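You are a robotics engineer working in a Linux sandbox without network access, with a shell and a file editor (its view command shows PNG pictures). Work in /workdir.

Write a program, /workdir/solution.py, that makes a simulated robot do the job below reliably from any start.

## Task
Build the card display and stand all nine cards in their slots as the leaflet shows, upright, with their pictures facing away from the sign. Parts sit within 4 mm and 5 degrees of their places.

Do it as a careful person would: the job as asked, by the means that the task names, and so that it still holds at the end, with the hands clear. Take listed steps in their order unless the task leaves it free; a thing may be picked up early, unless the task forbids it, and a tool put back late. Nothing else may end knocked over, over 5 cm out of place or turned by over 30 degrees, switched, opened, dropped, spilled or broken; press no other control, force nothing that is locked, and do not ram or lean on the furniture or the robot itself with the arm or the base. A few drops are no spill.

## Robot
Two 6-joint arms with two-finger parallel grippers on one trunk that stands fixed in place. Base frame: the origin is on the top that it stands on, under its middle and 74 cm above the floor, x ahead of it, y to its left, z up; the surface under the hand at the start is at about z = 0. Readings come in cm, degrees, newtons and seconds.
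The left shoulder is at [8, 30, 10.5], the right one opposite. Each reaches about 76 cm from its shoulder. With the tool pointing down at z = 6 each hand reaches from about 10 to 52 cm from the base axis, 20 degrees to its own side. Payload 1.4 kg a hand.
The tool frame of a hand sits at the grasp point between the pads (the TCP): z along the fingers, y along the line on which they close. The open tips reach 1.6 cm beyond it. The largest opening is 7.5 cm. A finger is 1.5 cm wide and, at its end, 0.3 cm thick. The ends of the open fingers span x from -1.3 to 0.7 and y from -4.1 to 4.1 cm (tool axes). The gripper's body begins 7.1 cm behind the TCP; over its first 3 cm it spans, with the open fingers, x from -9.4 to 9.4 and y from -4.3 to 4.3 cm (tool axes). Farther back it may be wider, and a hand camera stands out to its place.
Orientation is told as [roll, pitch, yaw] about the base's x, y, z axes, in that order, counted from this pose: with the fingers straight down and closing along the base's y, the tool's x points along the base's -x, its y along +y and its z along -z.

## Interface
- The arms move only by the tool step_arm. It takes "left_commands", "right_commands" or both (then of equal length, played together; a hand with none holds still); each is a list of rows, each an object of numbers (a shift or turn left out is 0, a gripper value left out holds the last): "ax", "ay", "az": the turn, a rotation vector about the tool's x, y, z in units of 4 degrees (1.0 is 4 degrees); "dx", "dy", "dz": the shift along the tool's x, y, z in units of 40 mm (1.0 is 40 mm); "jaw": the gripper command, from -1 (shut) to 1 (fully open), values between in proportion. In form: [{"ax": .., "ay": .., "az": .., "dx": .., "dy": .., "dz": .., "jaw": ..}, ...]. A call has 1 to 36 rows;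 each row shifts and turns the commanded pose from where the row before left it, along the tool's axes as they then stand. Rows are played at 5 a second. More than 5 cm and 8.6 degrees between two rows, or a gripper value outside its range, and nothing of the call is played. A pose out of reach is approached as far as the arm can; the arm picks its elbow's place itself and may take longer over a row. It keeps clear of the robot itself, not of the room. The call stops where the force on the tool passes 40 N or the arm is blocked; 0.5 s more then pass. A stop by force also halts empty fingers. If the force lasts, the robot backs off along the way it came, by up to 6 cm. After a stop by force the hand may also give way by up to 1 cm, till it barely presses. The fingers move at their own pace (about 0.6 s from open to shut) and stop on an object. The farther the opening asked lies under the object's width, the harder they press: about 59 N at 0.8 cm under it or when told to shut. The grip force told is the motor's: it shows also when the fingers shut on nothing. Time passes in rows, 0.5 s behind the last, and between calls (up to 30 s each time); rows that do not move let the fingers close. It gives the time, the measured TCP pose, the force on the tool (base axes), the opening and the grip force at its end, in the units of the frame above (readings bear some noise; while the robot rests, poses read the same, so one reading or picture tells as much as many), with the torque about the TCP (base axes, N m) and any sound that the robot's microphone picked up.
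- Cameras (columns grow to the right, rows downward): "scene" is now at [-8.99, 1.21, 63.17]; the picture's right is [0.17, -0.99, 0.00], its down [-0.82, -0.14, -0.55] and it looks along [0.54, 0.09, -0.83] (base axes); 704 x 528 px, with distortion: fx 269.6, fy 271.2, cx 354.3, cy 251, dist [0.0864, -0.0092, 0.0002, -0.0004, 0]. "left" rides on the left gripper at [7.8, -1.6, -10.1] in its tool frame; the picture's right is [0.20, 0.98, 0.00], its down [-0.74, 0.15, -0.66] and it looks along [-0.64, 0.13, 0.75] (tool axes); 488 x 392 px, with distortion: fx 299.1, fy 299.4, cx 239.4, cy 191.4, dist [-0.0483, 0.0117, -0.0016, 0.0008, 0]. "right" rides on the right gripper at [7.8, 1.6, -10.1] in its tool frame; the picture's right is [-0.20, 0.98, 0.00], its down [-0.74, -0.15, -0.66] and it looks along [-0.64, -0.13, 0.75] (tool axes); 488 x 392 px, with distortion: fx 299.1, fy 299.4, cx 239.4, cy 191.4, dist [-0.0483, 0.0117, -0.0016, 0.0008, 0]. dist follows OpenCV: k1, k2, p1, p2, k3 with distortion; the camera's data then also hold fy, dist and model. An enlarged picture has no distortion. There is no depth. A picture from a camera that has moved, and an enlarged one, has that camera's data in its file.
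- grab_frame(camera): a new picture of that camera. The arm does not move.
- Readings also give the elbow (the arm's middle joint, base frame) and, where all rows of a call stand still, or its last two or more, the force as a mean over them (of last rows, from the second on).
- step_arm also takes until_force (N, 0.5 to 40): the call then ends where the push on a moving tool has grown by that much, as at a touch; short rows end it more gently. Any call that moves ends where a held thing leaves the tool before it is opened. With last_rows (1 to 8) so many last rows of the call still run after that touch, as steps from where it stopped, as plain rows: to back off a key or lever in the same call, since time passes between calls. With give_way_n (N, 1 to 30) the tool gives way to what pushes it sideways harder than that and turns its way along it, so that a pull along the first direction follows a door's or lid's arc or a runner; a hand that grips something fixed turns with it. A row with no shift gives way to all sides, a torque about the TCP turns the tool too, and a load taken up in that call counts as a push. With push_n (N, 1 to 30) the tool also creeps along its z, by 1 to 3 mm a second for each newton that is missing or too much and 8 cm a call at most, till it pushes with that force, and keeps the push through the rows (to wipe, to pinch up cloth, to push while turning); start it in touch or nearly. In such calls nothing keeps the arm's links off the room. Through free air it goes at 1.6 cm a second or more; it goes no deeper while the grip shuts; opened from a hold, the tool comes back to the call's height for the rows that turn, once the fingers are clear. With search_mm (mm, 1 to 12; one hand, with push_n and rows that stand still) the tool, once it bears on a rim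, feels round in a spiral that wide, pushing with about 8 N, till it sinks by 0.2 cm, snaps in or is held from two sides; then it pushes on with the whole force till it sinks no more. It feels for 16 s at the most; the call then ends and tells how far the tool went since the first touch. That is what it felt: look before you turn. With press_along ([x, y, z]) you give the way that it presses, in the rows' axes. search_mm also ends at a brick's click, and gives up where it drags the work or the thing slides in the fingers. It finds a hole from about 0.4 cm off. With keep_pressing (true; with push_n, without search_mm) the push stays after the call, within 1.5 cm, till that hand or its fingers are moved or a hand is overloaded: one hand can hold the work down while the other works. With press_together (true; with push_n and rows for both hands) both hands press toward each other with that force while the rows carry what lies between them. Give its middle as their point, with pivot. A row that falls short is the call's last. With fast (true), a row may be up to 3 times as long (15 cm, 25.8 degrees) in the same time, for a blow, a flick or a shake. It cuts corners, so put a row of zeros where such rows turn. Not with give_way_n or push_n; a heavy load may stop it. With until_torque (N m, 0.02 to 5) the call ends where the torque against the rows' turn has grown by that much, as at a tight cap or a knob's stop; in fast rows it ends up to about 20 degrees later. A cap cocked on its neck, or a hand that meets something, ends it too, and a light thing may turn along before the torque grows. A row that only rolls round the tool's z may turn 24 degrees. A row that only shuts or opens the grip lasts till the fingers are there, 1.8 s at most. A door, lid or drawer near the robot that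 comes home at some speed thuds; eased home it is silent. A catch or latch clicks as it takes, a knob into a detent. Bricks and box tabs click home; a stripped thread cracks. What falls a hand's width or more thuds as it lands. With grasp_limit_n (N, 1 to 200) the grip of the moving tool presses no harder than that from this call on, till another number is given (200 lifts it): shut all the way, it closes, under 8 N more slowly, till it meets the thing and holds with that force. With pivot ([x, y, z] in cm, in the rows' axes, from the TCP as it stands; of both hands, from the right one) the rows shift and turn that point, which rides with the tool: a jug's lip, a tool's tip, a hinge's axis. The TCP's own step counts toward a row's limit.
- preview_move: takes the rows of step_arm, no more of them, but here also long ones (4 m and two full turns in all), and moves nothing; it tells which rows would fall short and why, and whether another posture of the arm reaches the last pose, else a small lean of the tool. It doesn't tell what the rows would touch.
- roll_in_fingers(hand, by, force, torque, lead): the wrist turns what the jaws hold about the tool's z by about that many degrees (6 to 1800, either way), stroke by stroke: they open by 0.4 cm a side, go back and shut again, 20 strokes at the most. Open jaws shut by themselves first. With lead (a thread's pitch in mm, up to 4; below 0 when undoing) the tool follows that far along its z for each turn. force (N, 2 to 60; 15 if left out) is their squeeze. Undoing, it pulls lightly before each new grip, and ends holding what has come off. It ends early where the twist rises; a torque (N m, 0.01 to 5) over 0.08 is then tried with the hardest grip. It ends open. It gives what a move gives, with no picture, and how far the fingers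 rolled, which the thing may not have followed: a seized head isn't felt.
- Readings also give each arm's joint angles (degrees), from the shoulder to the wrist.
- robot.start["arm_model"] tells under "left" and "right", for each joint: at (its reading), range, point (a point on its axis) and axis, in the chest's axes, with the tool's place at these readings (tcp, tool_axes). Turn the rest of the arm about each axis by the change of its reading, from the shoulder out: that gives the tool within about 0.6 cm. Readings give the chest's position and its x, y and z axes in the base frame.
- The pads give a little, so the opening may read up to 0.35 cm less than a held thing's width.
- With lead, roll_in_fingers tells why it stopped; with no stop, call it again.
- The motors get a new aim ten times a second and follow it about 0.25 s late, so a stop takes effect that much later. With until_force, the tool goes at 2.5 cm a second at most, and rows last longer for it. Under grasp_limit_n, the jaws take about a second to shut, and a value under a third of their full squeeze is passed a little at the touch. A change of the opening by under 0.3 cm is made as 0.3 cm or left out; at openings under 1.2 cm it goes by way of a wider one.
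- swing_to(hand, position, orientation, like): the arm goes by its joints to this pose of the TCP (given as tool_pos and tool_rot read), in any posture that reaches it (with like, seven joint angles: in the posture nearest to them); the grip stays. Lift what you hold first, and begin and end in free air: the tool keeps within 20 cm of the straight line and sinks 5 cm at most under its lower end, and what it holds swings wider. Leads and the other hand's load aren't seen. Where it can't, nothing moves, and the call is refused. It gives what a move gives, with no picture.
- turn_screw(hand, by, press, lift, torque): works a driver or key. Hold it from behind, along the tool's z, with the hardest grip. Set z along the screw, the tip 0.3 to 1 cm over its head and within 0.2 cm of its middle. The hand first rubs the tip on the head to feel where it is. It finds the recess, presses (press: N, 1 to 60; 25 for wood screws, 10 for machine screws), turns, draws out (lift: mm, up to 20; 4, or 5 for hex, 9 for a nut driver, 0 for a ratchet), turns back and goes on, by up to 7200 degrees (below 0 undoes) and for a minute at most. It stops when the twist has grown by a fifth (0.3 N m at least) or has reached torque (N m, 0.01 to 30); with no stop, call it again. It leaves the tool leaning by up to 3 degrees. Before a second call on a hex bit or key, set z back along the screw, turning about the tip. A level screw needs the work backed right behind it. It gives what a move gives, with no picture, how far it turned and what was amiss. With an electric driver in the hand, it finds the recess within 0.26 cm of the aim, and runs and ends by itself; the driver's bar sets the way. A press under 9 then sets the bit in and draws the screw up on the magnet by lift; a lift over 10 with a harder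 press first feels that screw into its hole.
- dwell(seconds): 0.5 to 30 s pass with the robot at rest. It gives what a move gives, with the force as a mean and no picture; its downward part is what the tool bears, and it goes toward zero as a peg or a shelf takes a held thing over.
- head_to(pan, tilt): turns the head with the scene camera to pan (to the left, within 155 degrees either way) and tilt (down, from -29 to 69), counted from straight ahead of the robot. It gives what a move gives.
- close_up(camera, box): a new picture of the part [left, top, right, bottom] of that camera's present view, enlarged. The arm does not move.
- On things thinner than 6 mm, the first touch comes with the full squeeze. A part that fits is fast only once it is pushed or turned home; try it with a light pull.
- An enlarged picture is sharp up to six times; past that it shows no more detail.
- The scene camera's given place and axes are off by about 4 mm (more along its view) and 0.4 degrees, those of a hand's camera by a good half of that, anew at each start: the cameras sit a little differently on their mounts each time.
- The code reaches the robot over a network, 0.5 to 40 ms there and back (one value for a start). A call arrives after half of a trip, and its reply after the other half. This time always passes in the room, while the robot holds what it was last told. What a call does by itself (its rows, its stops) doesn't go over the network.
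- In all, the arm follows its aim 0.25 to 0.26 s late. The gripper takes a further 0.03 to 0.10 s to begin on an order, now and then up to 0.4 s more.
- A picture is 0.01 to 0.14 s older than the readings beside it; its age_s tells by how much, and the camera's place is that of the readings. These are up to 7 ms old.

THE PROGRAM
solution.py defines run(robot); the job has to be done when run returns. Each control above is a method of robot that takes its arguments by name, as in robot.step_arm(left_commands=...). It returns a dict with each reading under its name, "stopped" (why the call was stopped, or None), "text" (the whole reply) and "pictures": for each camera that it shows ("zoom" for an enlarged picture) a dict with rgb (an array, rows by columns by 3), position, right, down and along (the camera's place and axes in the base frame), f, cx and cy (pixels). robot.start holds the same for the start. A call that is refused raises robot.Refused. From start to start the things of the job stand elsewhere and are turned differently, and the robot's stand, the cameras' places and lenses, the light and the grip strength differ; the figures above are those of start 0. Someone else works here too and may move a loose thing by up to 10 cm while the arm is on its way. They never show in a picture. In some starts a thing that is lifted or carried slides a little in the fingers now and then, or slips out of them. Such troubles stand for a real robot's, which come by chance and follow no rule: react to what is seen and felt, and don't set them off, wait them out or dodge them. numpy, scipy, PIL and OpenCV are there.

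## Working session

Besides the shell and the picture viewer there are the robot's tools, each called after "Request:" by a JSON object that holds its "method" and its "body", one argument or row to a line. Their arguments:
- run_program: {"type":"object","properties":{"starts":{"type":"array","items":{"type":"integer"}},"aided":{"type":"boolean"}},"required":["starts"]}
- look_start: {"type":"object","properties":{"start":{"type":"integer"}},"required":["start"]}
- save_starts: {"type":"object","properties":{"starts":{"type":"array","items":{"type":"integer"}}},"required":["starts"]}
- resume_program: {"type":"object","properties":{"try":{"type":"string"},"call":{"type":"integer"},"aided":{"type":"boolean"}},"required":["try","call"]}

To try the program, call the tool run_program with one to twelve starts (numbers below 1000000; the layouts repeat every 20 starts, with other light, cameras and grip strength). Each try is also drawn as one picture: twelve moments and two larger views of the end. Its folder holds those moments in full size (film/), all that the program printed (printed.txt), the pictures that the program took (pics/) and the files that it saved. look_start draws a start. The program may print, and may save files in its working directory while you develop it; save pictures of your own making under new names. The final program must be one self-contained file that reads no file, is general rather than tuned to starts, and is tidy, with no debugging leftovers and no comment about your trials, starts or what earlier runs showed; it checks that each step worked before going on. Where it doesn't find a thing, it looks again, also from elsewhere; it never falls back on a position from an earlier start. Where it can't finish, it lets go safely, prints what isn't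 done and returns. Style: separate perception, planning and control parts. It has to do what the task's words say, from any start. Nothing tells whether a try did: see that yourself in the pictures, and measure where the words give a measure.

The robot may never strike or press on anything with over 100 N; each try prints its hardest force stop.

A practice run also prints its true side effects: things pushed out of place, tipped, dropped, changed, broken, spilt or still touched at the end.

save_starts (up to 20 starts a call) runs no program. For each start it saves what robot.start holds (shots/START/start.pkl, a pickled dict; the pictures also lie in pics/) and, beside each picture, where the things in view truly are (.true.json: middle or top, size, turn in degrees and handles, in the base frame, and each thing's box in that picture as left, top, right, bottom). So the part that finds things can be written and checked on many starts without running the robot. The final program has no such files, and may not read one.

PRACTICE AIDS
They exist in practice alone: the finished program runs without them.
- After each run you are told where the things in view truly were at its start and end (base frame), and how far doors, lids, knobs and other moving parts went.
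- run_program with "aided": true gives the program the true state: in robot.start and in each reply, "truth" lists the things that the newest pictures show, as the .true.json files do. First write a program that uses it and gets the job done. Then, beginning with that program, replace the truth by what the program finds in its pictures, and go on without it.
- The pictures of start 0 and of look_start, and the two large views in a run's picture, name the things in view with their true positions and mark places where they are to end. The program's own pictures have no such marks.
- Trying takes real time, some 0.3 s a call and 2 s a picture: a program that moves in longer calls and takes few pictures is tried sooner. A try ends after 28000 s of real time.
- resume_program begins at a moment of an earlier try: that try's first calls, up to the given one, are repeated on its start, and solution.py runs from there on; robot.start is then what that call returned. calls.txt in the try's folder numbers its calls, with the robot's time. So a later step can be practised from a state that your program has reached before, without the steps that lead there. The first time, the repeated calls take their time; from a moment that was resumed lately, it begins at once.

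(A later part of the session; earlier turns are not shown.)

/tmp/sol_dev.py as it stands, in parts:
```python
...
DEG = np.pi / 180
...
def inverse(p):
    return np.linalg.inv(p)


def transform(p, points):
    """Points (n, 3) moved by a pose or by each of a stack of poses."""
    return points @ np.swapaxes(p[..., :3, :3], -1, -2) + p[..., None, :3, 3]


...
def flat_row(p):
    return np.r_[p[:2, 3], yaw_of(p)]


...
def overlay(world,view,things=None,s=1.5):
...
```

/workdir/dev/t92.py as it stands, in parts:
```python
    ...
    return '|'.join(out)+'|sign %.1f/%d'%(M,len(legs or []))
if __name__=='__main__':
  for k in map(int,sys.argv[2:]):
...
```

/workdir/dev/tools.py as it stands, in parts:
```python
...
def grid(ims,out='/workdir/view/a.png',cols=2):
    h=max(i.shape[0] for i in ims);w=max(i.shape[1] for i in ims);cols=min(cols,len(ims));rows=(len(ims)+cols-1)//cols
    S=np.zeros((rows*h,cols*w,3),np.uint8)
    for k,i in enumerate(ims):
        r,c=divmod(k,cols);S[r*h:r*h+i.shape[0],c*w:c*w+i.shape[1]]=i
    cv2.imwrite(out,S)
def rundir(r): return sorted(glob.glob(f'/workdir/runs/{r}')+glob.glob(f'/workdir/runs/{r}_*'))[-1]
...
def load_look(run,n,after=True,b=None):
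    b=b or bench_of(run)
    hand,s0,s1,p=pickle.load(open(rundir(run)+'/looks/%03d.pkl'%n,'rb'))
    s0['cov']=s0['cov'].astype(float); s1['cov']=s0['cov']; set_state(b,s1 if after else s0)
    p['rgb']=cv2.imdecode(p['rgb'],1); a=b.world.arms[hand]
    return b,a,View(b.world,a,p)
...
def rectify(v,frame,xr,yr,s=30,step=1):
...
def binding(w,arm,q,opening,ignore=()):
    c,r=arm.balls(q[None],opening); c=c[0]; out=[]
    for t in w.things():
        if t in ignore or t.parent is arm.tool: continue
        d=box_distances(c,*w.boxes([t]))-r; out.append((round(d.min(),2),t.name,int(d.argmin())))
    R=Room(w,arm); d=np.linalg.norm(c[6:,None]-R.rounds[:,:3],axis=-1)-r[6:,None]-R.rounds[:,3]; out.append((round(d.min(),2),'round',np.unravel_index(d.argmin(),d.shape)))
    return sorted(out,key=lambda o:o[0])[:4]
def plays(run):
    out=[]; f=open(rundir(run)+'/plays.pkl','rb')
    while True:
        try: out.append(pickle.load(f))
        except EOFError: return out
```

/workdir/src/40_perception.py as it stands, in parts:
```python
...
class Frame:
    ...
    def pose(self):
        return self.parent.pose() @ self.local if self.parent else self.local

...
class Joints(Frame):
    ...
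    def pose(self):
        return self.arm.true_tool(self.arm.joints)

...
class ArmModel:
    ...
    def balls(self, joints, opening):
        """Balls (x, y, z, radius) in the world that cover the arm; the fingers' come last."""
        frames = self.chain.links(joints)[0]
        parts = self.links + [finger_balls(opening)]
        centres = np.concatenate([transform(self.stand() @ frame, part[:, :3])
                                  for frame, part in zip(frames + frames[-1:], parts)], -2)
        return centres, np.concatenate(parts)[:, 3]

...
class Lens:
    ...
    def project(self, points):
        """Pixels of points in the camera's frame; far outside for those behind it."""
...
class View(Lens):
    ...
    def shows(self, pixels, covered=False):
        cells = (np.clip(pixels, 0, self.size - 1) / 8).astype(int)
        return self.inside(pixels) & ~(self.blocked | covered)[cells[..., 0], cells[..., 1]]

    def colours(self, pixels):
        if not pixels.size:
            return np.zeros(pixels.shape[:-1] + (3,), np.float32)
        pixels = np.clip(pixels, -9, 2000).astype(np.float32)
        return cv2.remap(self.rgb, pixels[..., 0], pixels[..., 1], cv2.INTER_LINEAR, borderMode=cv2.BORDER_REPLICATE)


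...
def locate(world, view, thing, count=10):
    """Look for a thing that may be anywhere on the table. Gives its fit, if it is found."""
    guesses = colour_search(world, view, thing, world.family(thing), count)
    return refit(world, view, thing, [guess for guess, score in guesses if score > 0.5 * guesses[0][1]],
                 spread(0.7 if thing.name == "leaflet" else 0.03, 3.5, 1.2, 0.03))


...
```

```bash
cd /workdir/dev; grep -E "^leaflet" ../runs/061_start139/log.txt ../runs/060_start119/log.txt | cut -c1-170; cat > t104.py <<'E'
from tools import *
run='061_start139'
b,arm,v=load_look(run,319,True); w=b.world
for p in plays(run):
    if 318<=p['n']<=323:
        print(p['n'],p['by'],p['q0'],p['q'],'cmd',p['c'][-1],p['force'],(p['text'] or '')[:0])
        print('    ',binding(w,arm,p['q'],5.6))
q=np.array([-13.29,47.3,48.75,45.79,59.57,-51.])
c,r=arm.balls(q[None],5.6); L=inverse(b.leaflet.pose()@pose(turn=-30*DEG*X))
print([len(l) for l in arm.links]); print(np.c_[transform(L,c[0]),r][:20])
E
python3 t104.py; sed -n '/^def balls/,/^class Arm/p' ../src/30*; grep -n "links" ../src/30* ../src/40*; ls ../runs/061_start139/film; sed -n '318,324p' ../runs/061_start139/calls.txt | cut -c1-200
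```

```text
../runs/061_start139/log.txt:leaflet [ 50.52 -50.28 119.81] [ 50.33 -50.28 119.66] (np.float64(143.0), np.float64(0.7803205109194858), np.float64(47.235833061486474))
../runs/061_start139/log.txt:leaflet [ 50.29 -50.35 119.8 ] [ 50.67 -51.22 119.64] (np.float64(153.0), np.float64(0.7578667168888975), np.float64(47.10360768400132))
../runs/060_start119/log.txt:leaflet [ 50.58 -50.09 120.02] [ 50.23 -49.48 120.11] (np.float64(128.0), np.float64(0.9860073025338352), np.float64(68.60893472433091))
../runs/060_start119/log.txt:leaflet [ 50.06 -49.73 120.01] [ 50.11 -49.91 119.84] (np.float64(140.0), np.float64(0.9376037333692823), np.float64(68.26452267169951))
../runs/060_start119/log.txt:leaflet stroke 185 [6.  5.2 3.3 4.  2.4 4.7 2.3 3.2 5.1 2.3 3.9 6. ] [-0.54  0.2  -0.82]
../runs/060_start119/log.txt:leaflet [ 47.62 -50.55 126.48] [ 47.53 -50.93 125.82] (np.float64(125.0), np.float64(0.727899377822876), np.float64(34.73742222785949))
318 follow<travel [ 16.19   6.1  104.75  42.29  96.38  32.38] [-14.3   46.51  52.32  52.06  57.97 -54.03] cmd [-15.09  48.5   50.53  53.02  57.47 -54.32] [-5.0, 2.6, -1.0] 
     [(np.float64(1.36), 'leaflet', 6), (np.float64(6.27), 'shelf', 48), (np.float64(7.19), 'shelf', 46), (np.float64(7.27), 'green tray', 48)]
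320 glide<approach [-14.15  46.53  52.38  52.11  57.91 -54.04] [-14.52  46.85  51.27  51.64  57.94 -53.99] cmd [-15.03  48.87  50.35  52.45  57.78 -53.97] [-4.2, 1.8, 0.0] 
     [(np.float64(1.2), 'leaflet', 6), (np.float64(6.39), 'shelf', 48), (np.float64(7.38), 'shelf', 46), (np.float64(7.62), 'green tray', 48)]
321 glide<approach [-14.52  46.85  51.27  51.64  57.94 -53.99] [-13.29  47.3   48.75  45.79  59.57 -51.  ] cmd [-10.19  61.22  42.21  45.68  60.23 -49.11] [-1.6, 0.1, 0.9] 
     [(np.float64(1.47), 'leaflet', 6), (np.float64(7.95), 'shelf', 48), (np.float64(9.38), 'shelf', 46), (np.float64(9.52), 'green tray', 48)]
[6, 8, 4, 28]
[[ 36.72  13.56  24.26   4.2 ]
 [ 34.6   10.09  25.59   4.2 ]
 [ 32.47   6.62  26.92   4.2 ]
 [ 30.35   3.15  28.25   4.2 ]
 [ 28.23  -0.32  29.58   4.2 ]
 [ 26.11  -3.79  30.92   4.2 ]
 [ 26.11  -3.79  30.92   5.  ]
 [ 25.17  -6.66  33.72   5.  ]
 [ 21.65 -10.68  33.06   3.9 ]
 [ 19.14 -12.81  31.36   3.9 ]
 [ 16.63 -14.93  29.67   3.9 ]
 [ 14.12 -17.06  27.97   3.9 ]
 [ 11.61 -19.18  26.27   3.9 ]
 [  9.11 -21.31  24.58   3.9 ]
 [  9.11 -21.31  24.58   4.3 ]
 [  6.66 -23.73  23.49   4.3 ]
 [  3.21 -25.7   19.57   4.2 ]
 [  2.14 -27.33  20.05   4.2 ]
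 [  1.47 -20.49   8.74   1.2 ]
 [  2.03 -22.07   9.22   1.2 ]]
def balls(a, b, count, radius):
    return np.c_[line(a, b, count), np.full(count, radius)]


FINGER_TIP, FINGER_ROOT = 1.6, -6.6
FINGER_OUTLINE = [(FINGER_TIP, 0.7, -0.7), (0.0, 0.8, -1.8), (-2.0, 0.9, -3.5), (-4.0, 1.0, -5.6),
                  (-5.4, 1.1, -7.8), (FINGER_ROOT, 1.2, -9.4)]       # z, and x of both edges


def finger_thickness(z):
    return np.interp(z, [FINGER_ROOT, FINGER_TIP], [2.4, 0.3])


def finger_balls(opening):
    rows = []
    heights, fronts, backs = np.array(FINGER_OUTLINE[::-1]).T
    for z in (1.4, 0.7, 0.0, -0.9, -1.9, -3.0, -4.3, -5.8):
        radius = finger_thickness(z) / 2 + 0.05
        front, back = np.interp(z, heights, fronts) - radius, np.interp(z, heights, backs) + radius
        for y in (-opening / 2 - radius, opening / 2 + radius):
            rows.append(balls((front, y, z), (back, y, z), 2 + int((front - back) / 1.9), radius))
    for y in (-opening / 2 - 0.9, opening / 2 + 0.9):
        rows.append(balls((-8.8, y, -7.4), (-7.0, y, -7.6), 2, 1.1))
    return np.vstack(rows)


def link_balls(camera_side):
    """Balls that cover the upper arm, the forearm, the wrist and the gripper's body."""
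    camera = (8.8, 1.9 * camera_side, -11.2)
    gripper = [balls((0.2, y, -8.1), (-8.5, y, -8.1), 6, 1.2) for y in (-3.2, 0, 3.2)]
    gripper += [balls((-4.4, 0, -11.5), (-4.4, 0, -18), 3, 3.3), balls((-8.3, 0, -10.6), (-8.3, 0, -10.6), 1, 2.0),
                balls((0, 0.5 * camera_side, -12.5), camera, 5, 0.8), balls(camera, camera, 1, 1.8)]
    return [balls((0, 0, 5), (0, 0, 26.4), 6, 4.2),
            np.vstack([balls((0, 0, 0), (1, 0, 4), 2, 5.0), balls((6, 0, 6), (24.5, 0, 6), 6, 3.9)]),
            np.vstack([balls((0, 0, 0), (2, 0, 3), 2, 4.3), balls((7, 0, 5.5), (7, 0, 7.5), 2, 4.2)]),
            np.vstack(gripper)]
../src/30_kinematics.py:24:    """An arm's links and joints. All methods take stacks."""
../src/30_kinematics.py:49:    def links(self, joints):
../src/30_kinematics.py:68:        return self.links(joints)[0][-1]
../src/30_kinematics.py:93:        frames, points, axes = self.links(joints)
../src/40_perception.py:49:        _, points, axes = self.arm.chain.links(self.arm.joints)
../src/40_perception.py:68:        self.links = link_balls(np.sign(self.given_camera[1, 3]))
../src/40_perception.py:130:        frames = self.chain.links(joints)[0]
../src/40_perception.py:131:        parts = self.links + [finger_balls(opening)]
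../src/40_perception.py:378:        count = 6 + 8 + 4 if camera is arm.camera else sum(map(len, arm.links))
00_0s.png
01_57s.png
02_105s.png
03_200s.png
04_314s.png
05_446s.png
06_686s.png
07_891s.png
08_1106s.png
09_1366s.png
10_1598s.png
11_1941s.png
318 580.8 s step_arm
319 580.8 s grab_frame
320 582.0 s step_arm
321 585.0 s step_arm
322 585.8 s swing_to
323 586.5 s swing_to
324 594.6 s step_arm
```

```bash
cd /workdir/dev; grep -B1 -E "^leaflet" ../runs/061_start139/log.txt | grep look | cut -c1-60; cat > t105.py <<'E'
from tools import *
import re
ims=[]
for run in sys.argv[1:]:
    L=open(rundir(run)+'/log.txt').read().split('\n'); n=None
    for l in L:
        m=re.match(r'  \[(\d+)\] look',l)
        if m: n=int(m.group(1))
        if l.startswith('leaflet ['):
            b,arm,v=load_look(run,n,True); w=b.world
            f=locate(w,v,b.leaflet); print(run,n,flat_row(b.leaflet.local)/[1,1,DEG],f and np.array([f.total,f.overall,f.weakest,f.merit]),np.sqrt(np.diag(w.covariance))[b.leaflet.unknowns],b.leaflet.local[2,:])
            ims.append(overlay(w,v,[b.leaflet],1.5))
grid(ims[:4],cols=2)
E
python3 t105.py 061_start139 060_start119
```

```text
  [20] look right z1.0 
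  [41] look right z1.0 
061_start139 20 [ 50.33 -50.28 119.66] [143.     0.78   0.38  47.24] [0.   0.01 0.01 0.26 0.29 0.03] [0.   0.   1.   0.02]
061_start139 41 [ 50.67 -51.22 119.64] [153.     0.76   0.64  47.1 ] [0.   0.   0.01 0.24 0.27 0.03] [ 0.01 -0.02  1.    0.03]
060_start119 20 [ 50.23 -49.48 120.11] [128.     0.99   0.92  68.61] [0.01 0.   0.01 0.26 0.29 0.03] [0.01 0.01 1.   0.03]
060_start119 41 [ 50.11 -49.91 119.84] [140.     0.94   0.84  68.26] [0.   0.   0.01 0.24 0.26 0.03] [0.01 0.   1.   0.07]
060_start119 338 [ 47.53 -50.93 125.82] [125.     0.73   0.57  34.74] [0.   0.01 0.   0.2  0.22 0.03] [0.   0.01 1.   0.1 ]
```

View /workdir/view/a.png

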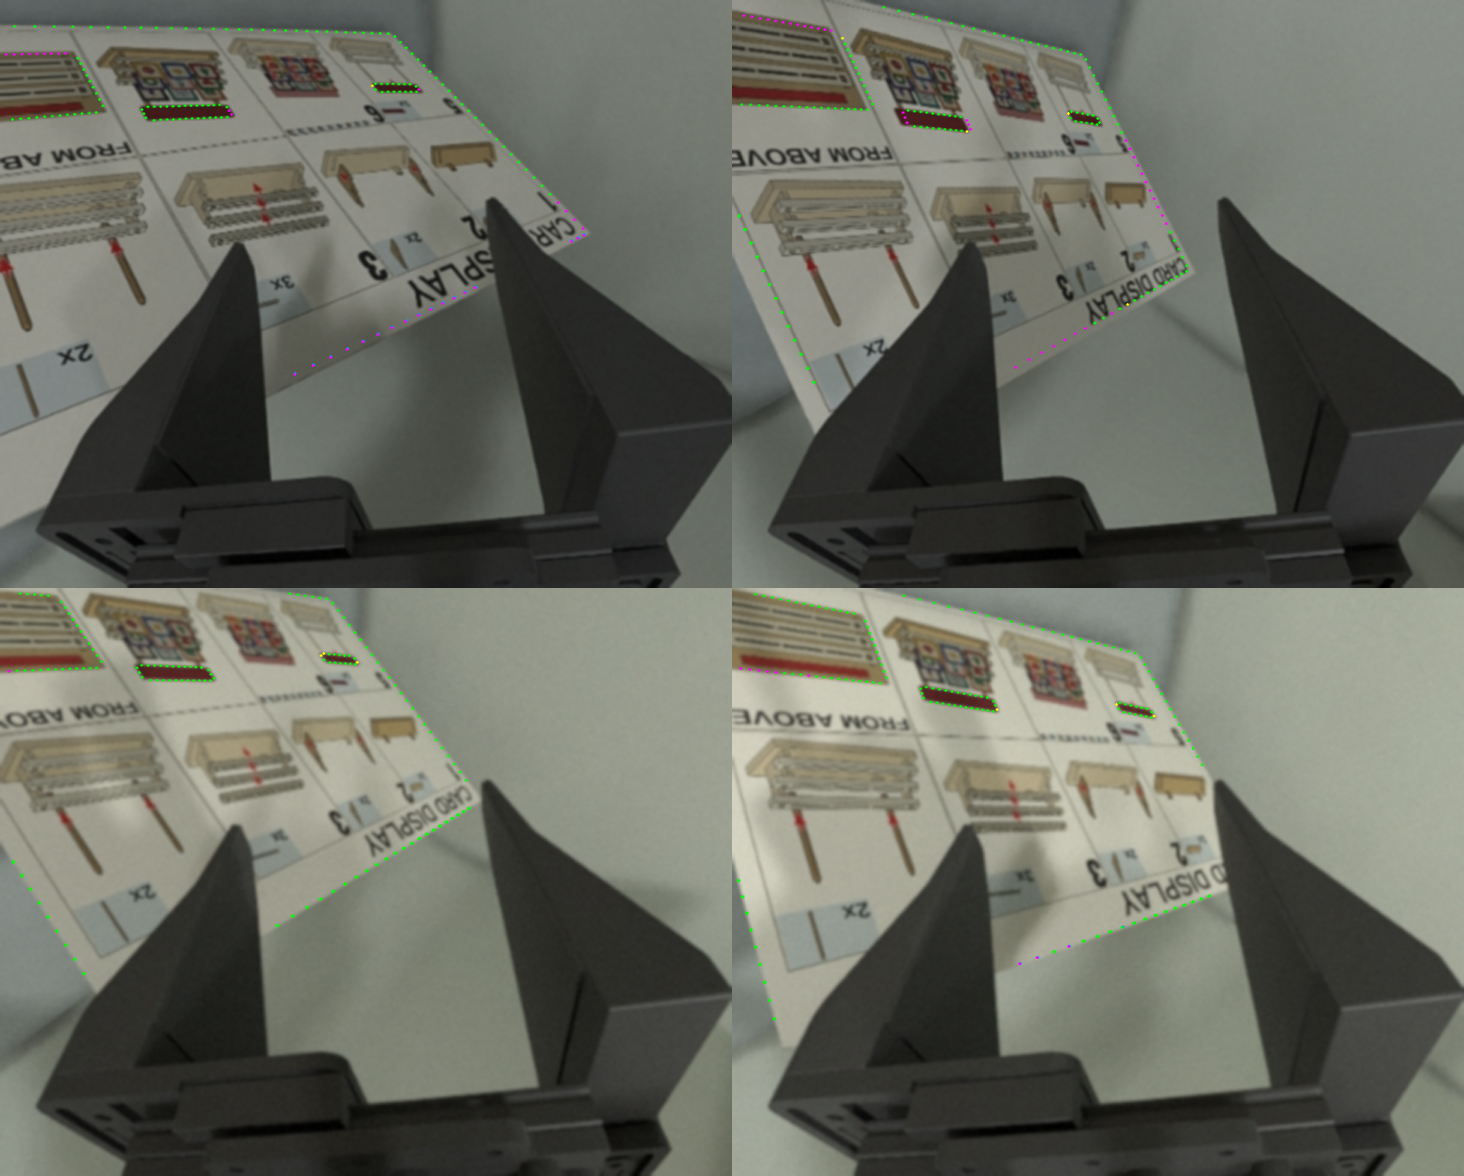

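```bash
cd /workdir/dev; cat > t106.py <<'E'
import glob,re,numpy as np,collections
R=collections.defaultdict(list)
for f in sorted(glob.glob('/workdir/runs/0[456]*_start*/log.txt')):
    run=f.split('/')[-2]; s=int(run.split('start')[1])
    if int(run[:3])<48: continue
    got=[]
    for l in open(f):
        if l.startswith('leaflet stroke') or l.startswith('checkpoint get_to'): break
        if l.startswith('leaflet [') and 'None' not in l:
            v=[float(x) for x in re.findall(r'-?\d+\.\d*',l.replace('float64',''))]; got.append(v[3:9])
    if got: R[s%20].append((run,got[-1]))
for k in sorted(R):
    best=max(R[k],key=lambda r:r[1][4])[1]; a=np.radians(best[2]); out=[]
    for run,v in R[k]:
        d=np.array(v[:2])-best[:2]; out.append('%.2f:(%.1f,%.1f,%.1f)'%(v[4],d@[np.cos(a),np.sin(a)],d@[-np.sin(a),np.cos(a)],v[2]-best[2]))
    print(k,best[:3],' '.join(out))
E
python3 t106.py; cat > t107.py <<'E'
from tools import *
b,arm,v=load_look('060_start119',41,True); locate(b.world,v,b.leaflet)
A=rectify(v,b.leaflet.pose()@pose(turn=60*DEG*X),(-23,23),(-2,32),s=28,step=2)
cv2.imwrite('/workdir/view/a.png',A)
E
python3 t107.py
```

```text
0 [47.54, -45.97, 129.23] 0.76:(-0.3,-0.0,0.4) 0.90:(0.0,0.0,0.0) 0.70:(-0.7,1.2,-2.0) 0.81:(-0.1,-0.1,0.0)
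1 [54.98, -47.46, 128.38] 0.86:(-0.2,0.1,-0.0) 0.94:(0.0,0.0,0.0) 0.86:(-1.4,0.2,0.0) 0.72:(-0.3,0.1,-0.3)
2 [40.35, -38.83, 142.67] 0.93:(0.0,0.0,0.0) 0.93:(-1.3,0.2,2.4) 0.73:(-1.0,0.4,2.7)
3 [49.48, -46.27, 143.2] 0.95:(0.0,0.0,0.0) 0.77:(-0.1,-0.0,0.0) 0.65:(0.1,-0.0,0.4)
4 [51.95, -50.94, 140.13] 0.69:(1.1,-0.2,-0.3) 0.76:(0.0,0.0,0.0)
5 [44.2, -43.7, 141.3] 0.70:(-0.2,-0.1,0.4) 0.79:(-1.2,0.2,0.1) 0.93:(0.0,0.0,0.0)
6 [53.7, -49.53, 140.72] 0.86:(0.0,0.0,0.0) 0.69:(0.0,-0.4,0.3) 0.83:(-0.7,-0.3,0.8)
7 [49.72, -42.13, 132.44] 0.74:(0.4,-0.1,0.3) 0.76:(0.0,0.0,0.0)
8 [49.79, -44.65, 125.17] 0.80:(-0.5,-0.5,-0.0) 0.95:(0.0,0.0,0.0)
9 [47.6, -45.7, 135.5] 0.82:(0.9,-0.5,-0.5) 0.83:(0.0,0.0,0.0)
10 [49.89, -49.34, 125.39] 0.85:(-0.1,0.0,0.1) 0.91:(0.0,0.0,0.0)
11 [47.69, -50.81, 125.1] 0.97:(0.0,0.0,0.0) 0.70:(-1.3,0.3,0.2)
12 [53.07, -48.68, 121.83] 0.77:(-0.2,0.2,0.0) 0.88:(0.5,0.1,0.1) 0.91:(-0.0,0.3,-0.2) 0.87:(-0.0,0.1,-0.0) 0.93:(0.0,0.0,0.0)
13 [53.68, -47.39, 132.05] 0.83:(-0.3,0.1,-0.2) 0.89:(0.0,0.0,0.0) 0.83:(-1.4,-0.3,0.6)
14 [54.9, -49.79, 138.44] 0.87:(0.0,0.0,0.0) 0.76:(-1.2,0.2,0.3) 0.68:(0.1,-0.2,0.1)
15 [51.32, -46.84, 135.8] 0.77:(0.0,0.0,0.0) 0.73:(-0.3,-0.1,0.9) 0.72:(-0.2,-0.2,0.6)
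16 [54.27, -44.19, 137.24] 0.85:(0.0,0.0,0.0) 0.70:(-0.2,-0.0,-0.9) 0.66:(-0.2,0.1,-0.4) 0.74:(0.3,0.2,-0.6)
17 [53.68, -46.76, 135.44] 0.79:(0.0,0.0,0.0) 0.64:(-0.2,0.0,0.3) 0.65:(0.2,0.3,-0.4) 0.70:(0.1,0.4,-0.4)
18 [52.13, -51.46, 129.82] 0.77:(-0.2,0.2,-0.2) 1.00:(0.0,0.0,0.0) 0.80:(-1.6,0.4,0.7) 0.64:(-1.0,0.2,0.4)
19 [50.11, -49.91, 119.84] 0.85:(-0.5,-0.0,0.4) 0.89:(-0.2,0.1,-0.1) 0.94:(0.0,0.0,0.0) 0.76:(-1.4,0.2,-0.2)
```

View /workdir/view/a.png

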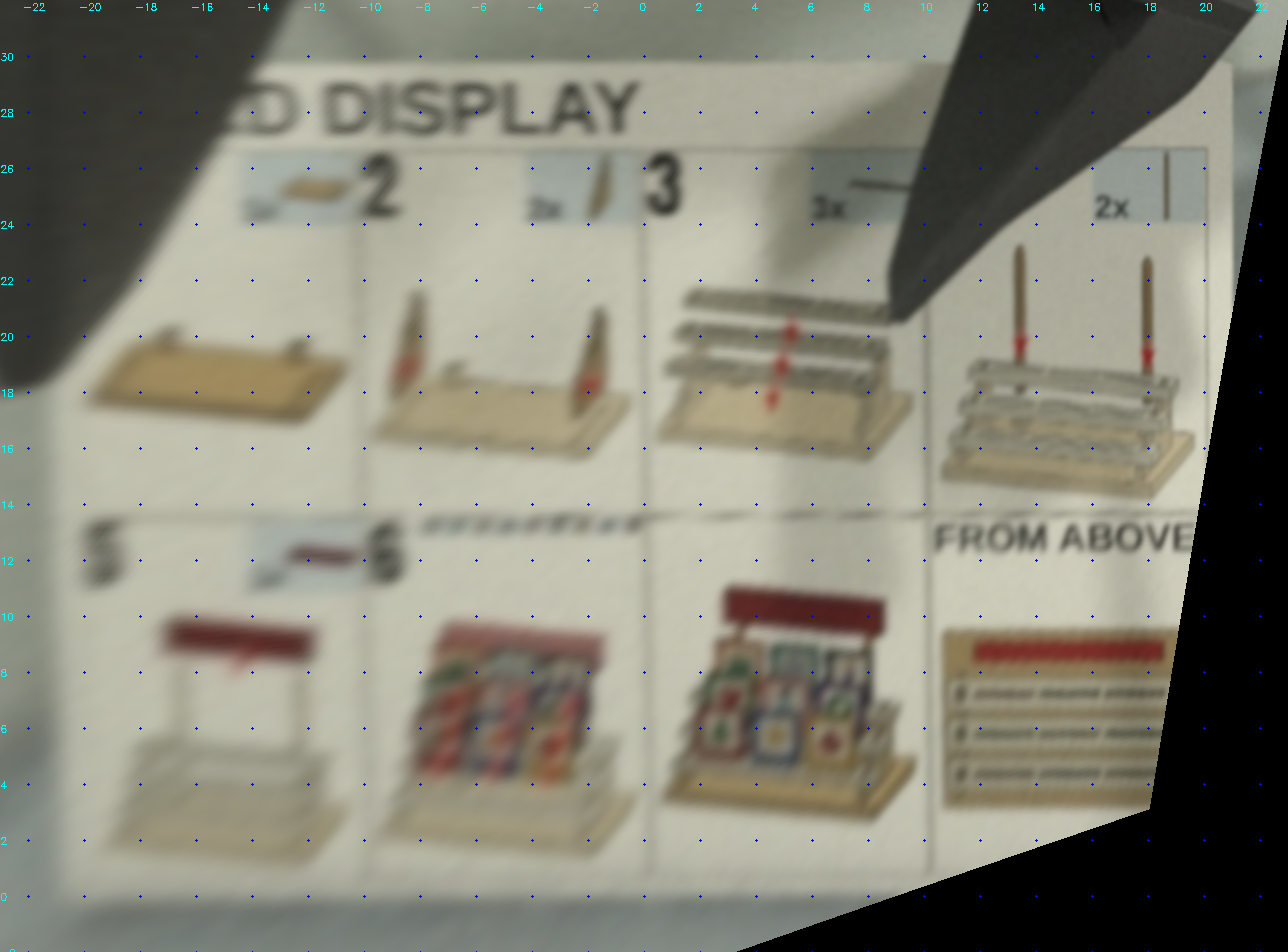

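```bash
cd /workdir/dev; cat > t108.py <<'E'
from tools import *
import re
def leaflet_looks(first=50):
    out=[]
    for f in sorted(glob.glob('/workdir/runs/0[56]*_start*/log.txt')):
        run=f.split('/')[-2]; n=None; got=None
        if int(run[:3])<first or not os.path.exists('/workdir/runs/%s/looks'%run): continue
        for l in open(f):
            m=re.match(r'  \[(\d+)\] look',l)
            if m: n=int(m.group(1))
            if l.startswith('leaflet stroke') or l.startswith('checkpoint get_to'): break
            if l.startswith('leaflet [') and 'None' not in l:
                got=(run,n,[float(x) for x in re.findall(r'-?\d+\.\d*',l.replace('float64',''))][3:9])
        if got: out.append(got)
    return out
if __name__=='__main__':
    acc=0;cnt=0;s=32
    for run,n,v0 in leaflet_looks():
        if v0[4]<0.88: continue
        b,arm,v=load_look(run,n,True); f=locate(b.world,v,b.leaflet)
        if not f or f.overall<0.88: continue
        frame=b.leaflet.pose()@pose(turn=60*DEG*X)
        xs=np.arange(-23*s,23*s)/s;ys=np.arange(32*s,-2*s,-1)/s
        P=np.stack(np.broadcast_arrays(xs[None],ys[:,None],0),-1).reshape(-1,3); C=transform(inverse(v.camera.pose())@frame,P)
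        px=v.project(C).reshape(len(ys),len(xs),2); im=v.colours(px); ok=v.shows(px)*(30/np.linalg.norm(C,axis=1).reshape(len(ys),len(xs)))**4
        im=im*200/np.percentile(im[ok>0].mean(-1),80); acc=acc+im*ok[...,None]; cnt=cnt+ok; print(run,end=' ')
    im=np.clip(acc/np.maximum(cnt,1e-6)[...,None],0,255)[:,:,::-1].astype(np.uint8).copy(); np.save('/tmp/leaf.npy',im)
    for x in range(-22,23,2):
        u=(x+23)*s; cv2.putText(im,str(x),(u-6,10),0,.35,(255,255,0),1)
        for y in range(0,31,2): w=(32-y)*s; cv2.circle(im,(u,w),1,(255,0,0),-1); cv2.putText(im,str(y),(0,w+4),0,.35,(255,255,0),1)
    cv2.imwrite('/workdir/view/a.png',im)
E
python3 t108.py; grep -n "def likeness" -A14 ../src/40*
```

```text
050_start61 050_start72 050_start78 050_start79 050_start80 050_start82 051_start102 051_start105 051_start108 051_start110 060_start113 060_start119 061_start132 286:def likeness(rgb, paints):
287-    """From 0 to 1: how much these colours look like the paints with these numbers."""
288-    wanted = np.array(list(COLOURS.values()), np.float32)[paints]
289-    reference = chroma(wanted)
290-    tolerance = 0.035 + 0.22 * np.linalg.norm(reference, axis=-1)
291-    off = np.linalg.norm(chroma(rgb) - reference, axis=-1) / tolerance
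292-    brighter = np.log((rgb.sum(-1) + 24) / (wanted.sum(-1) + 24))
293-    return np.exp(-0.5 * (off ** 2 + (np.maximum(np.abs(brighter + 0.1) - 0.5, 0) / 0.25) ** 2))
294-
295-
296-SHARPEST, MOST_ZOOM = 0.033, 6.0       # the shapes are not exact enough for fewer cm to a pixel
297-
298-
299-class Sight(Lens):
300-    """What a hand camera would show of these points, enlarged as far as they allow."""
```

View /workdir/view/a.png

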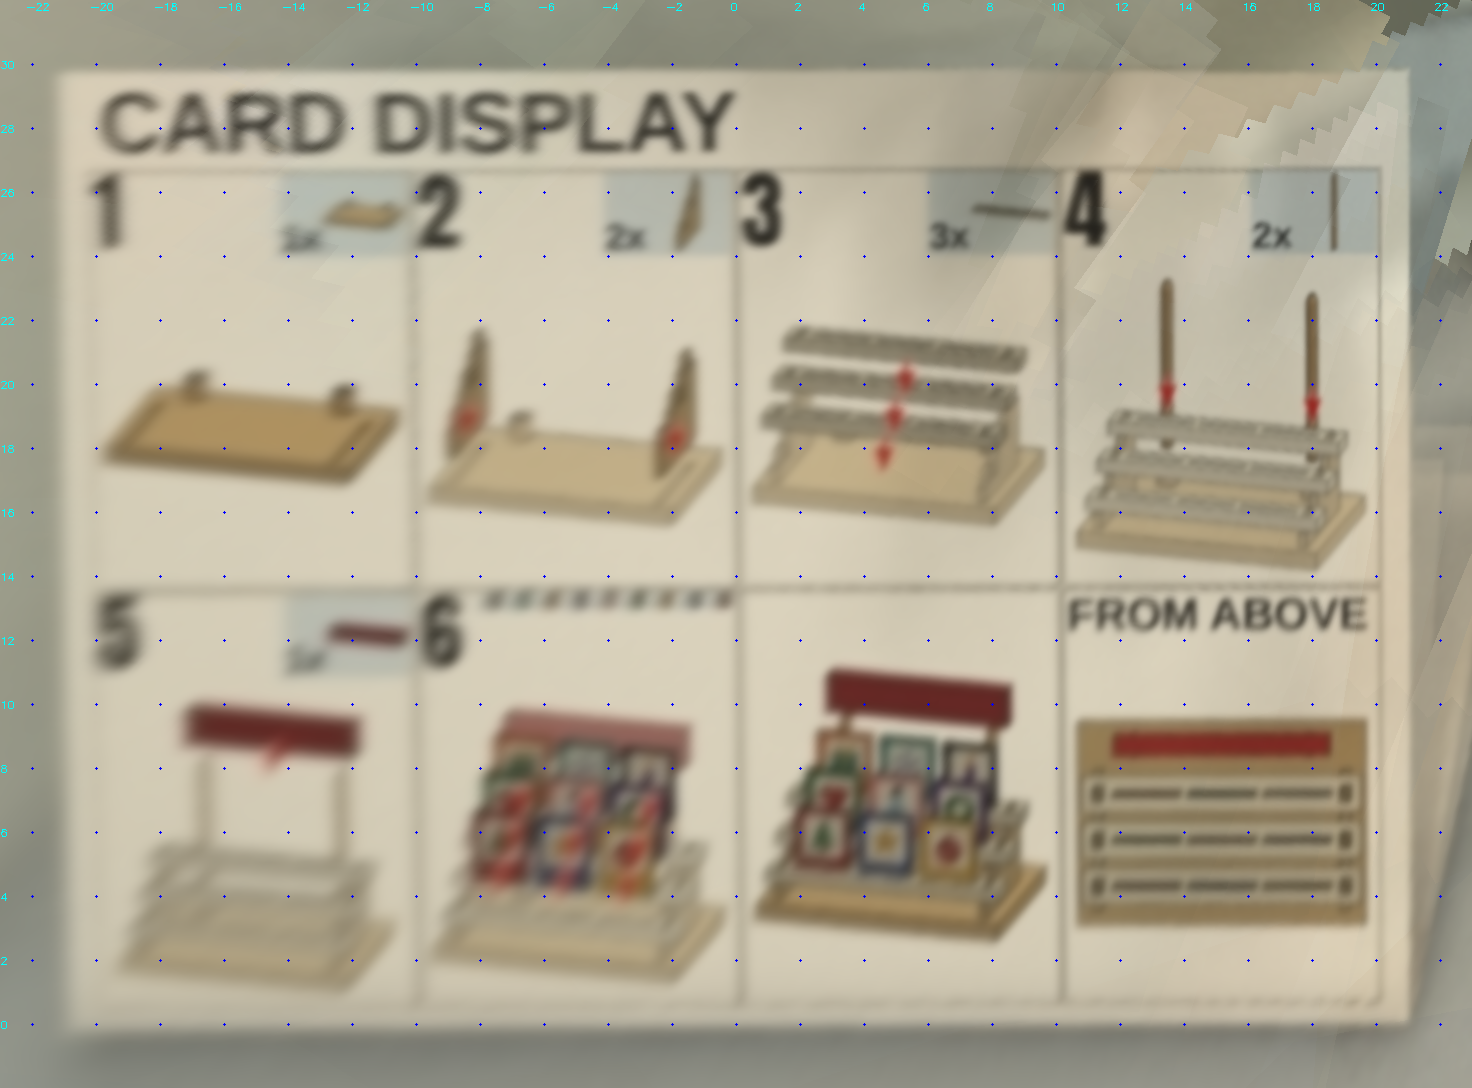

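```bash
cd /workdir; ls; wc -l src/*
```

```text
dev
pics
runs
shots
solution.py
src
src_033
src_043
src_046
src_048
src_050
src_059
start0
view
    22 src/00_head.py
    70 src/10_geometry.py
   315 src/20_kit.py
   133 src/30_kinematics.py
   792 src/40_perception.py
   561 src/50_planning.py
   162 src/55_sliding.py
   208 src/60_control.py
   319 src/70_task.py
   378 src/75_hands.py
   220 src/80_job.py
  3180 total
```

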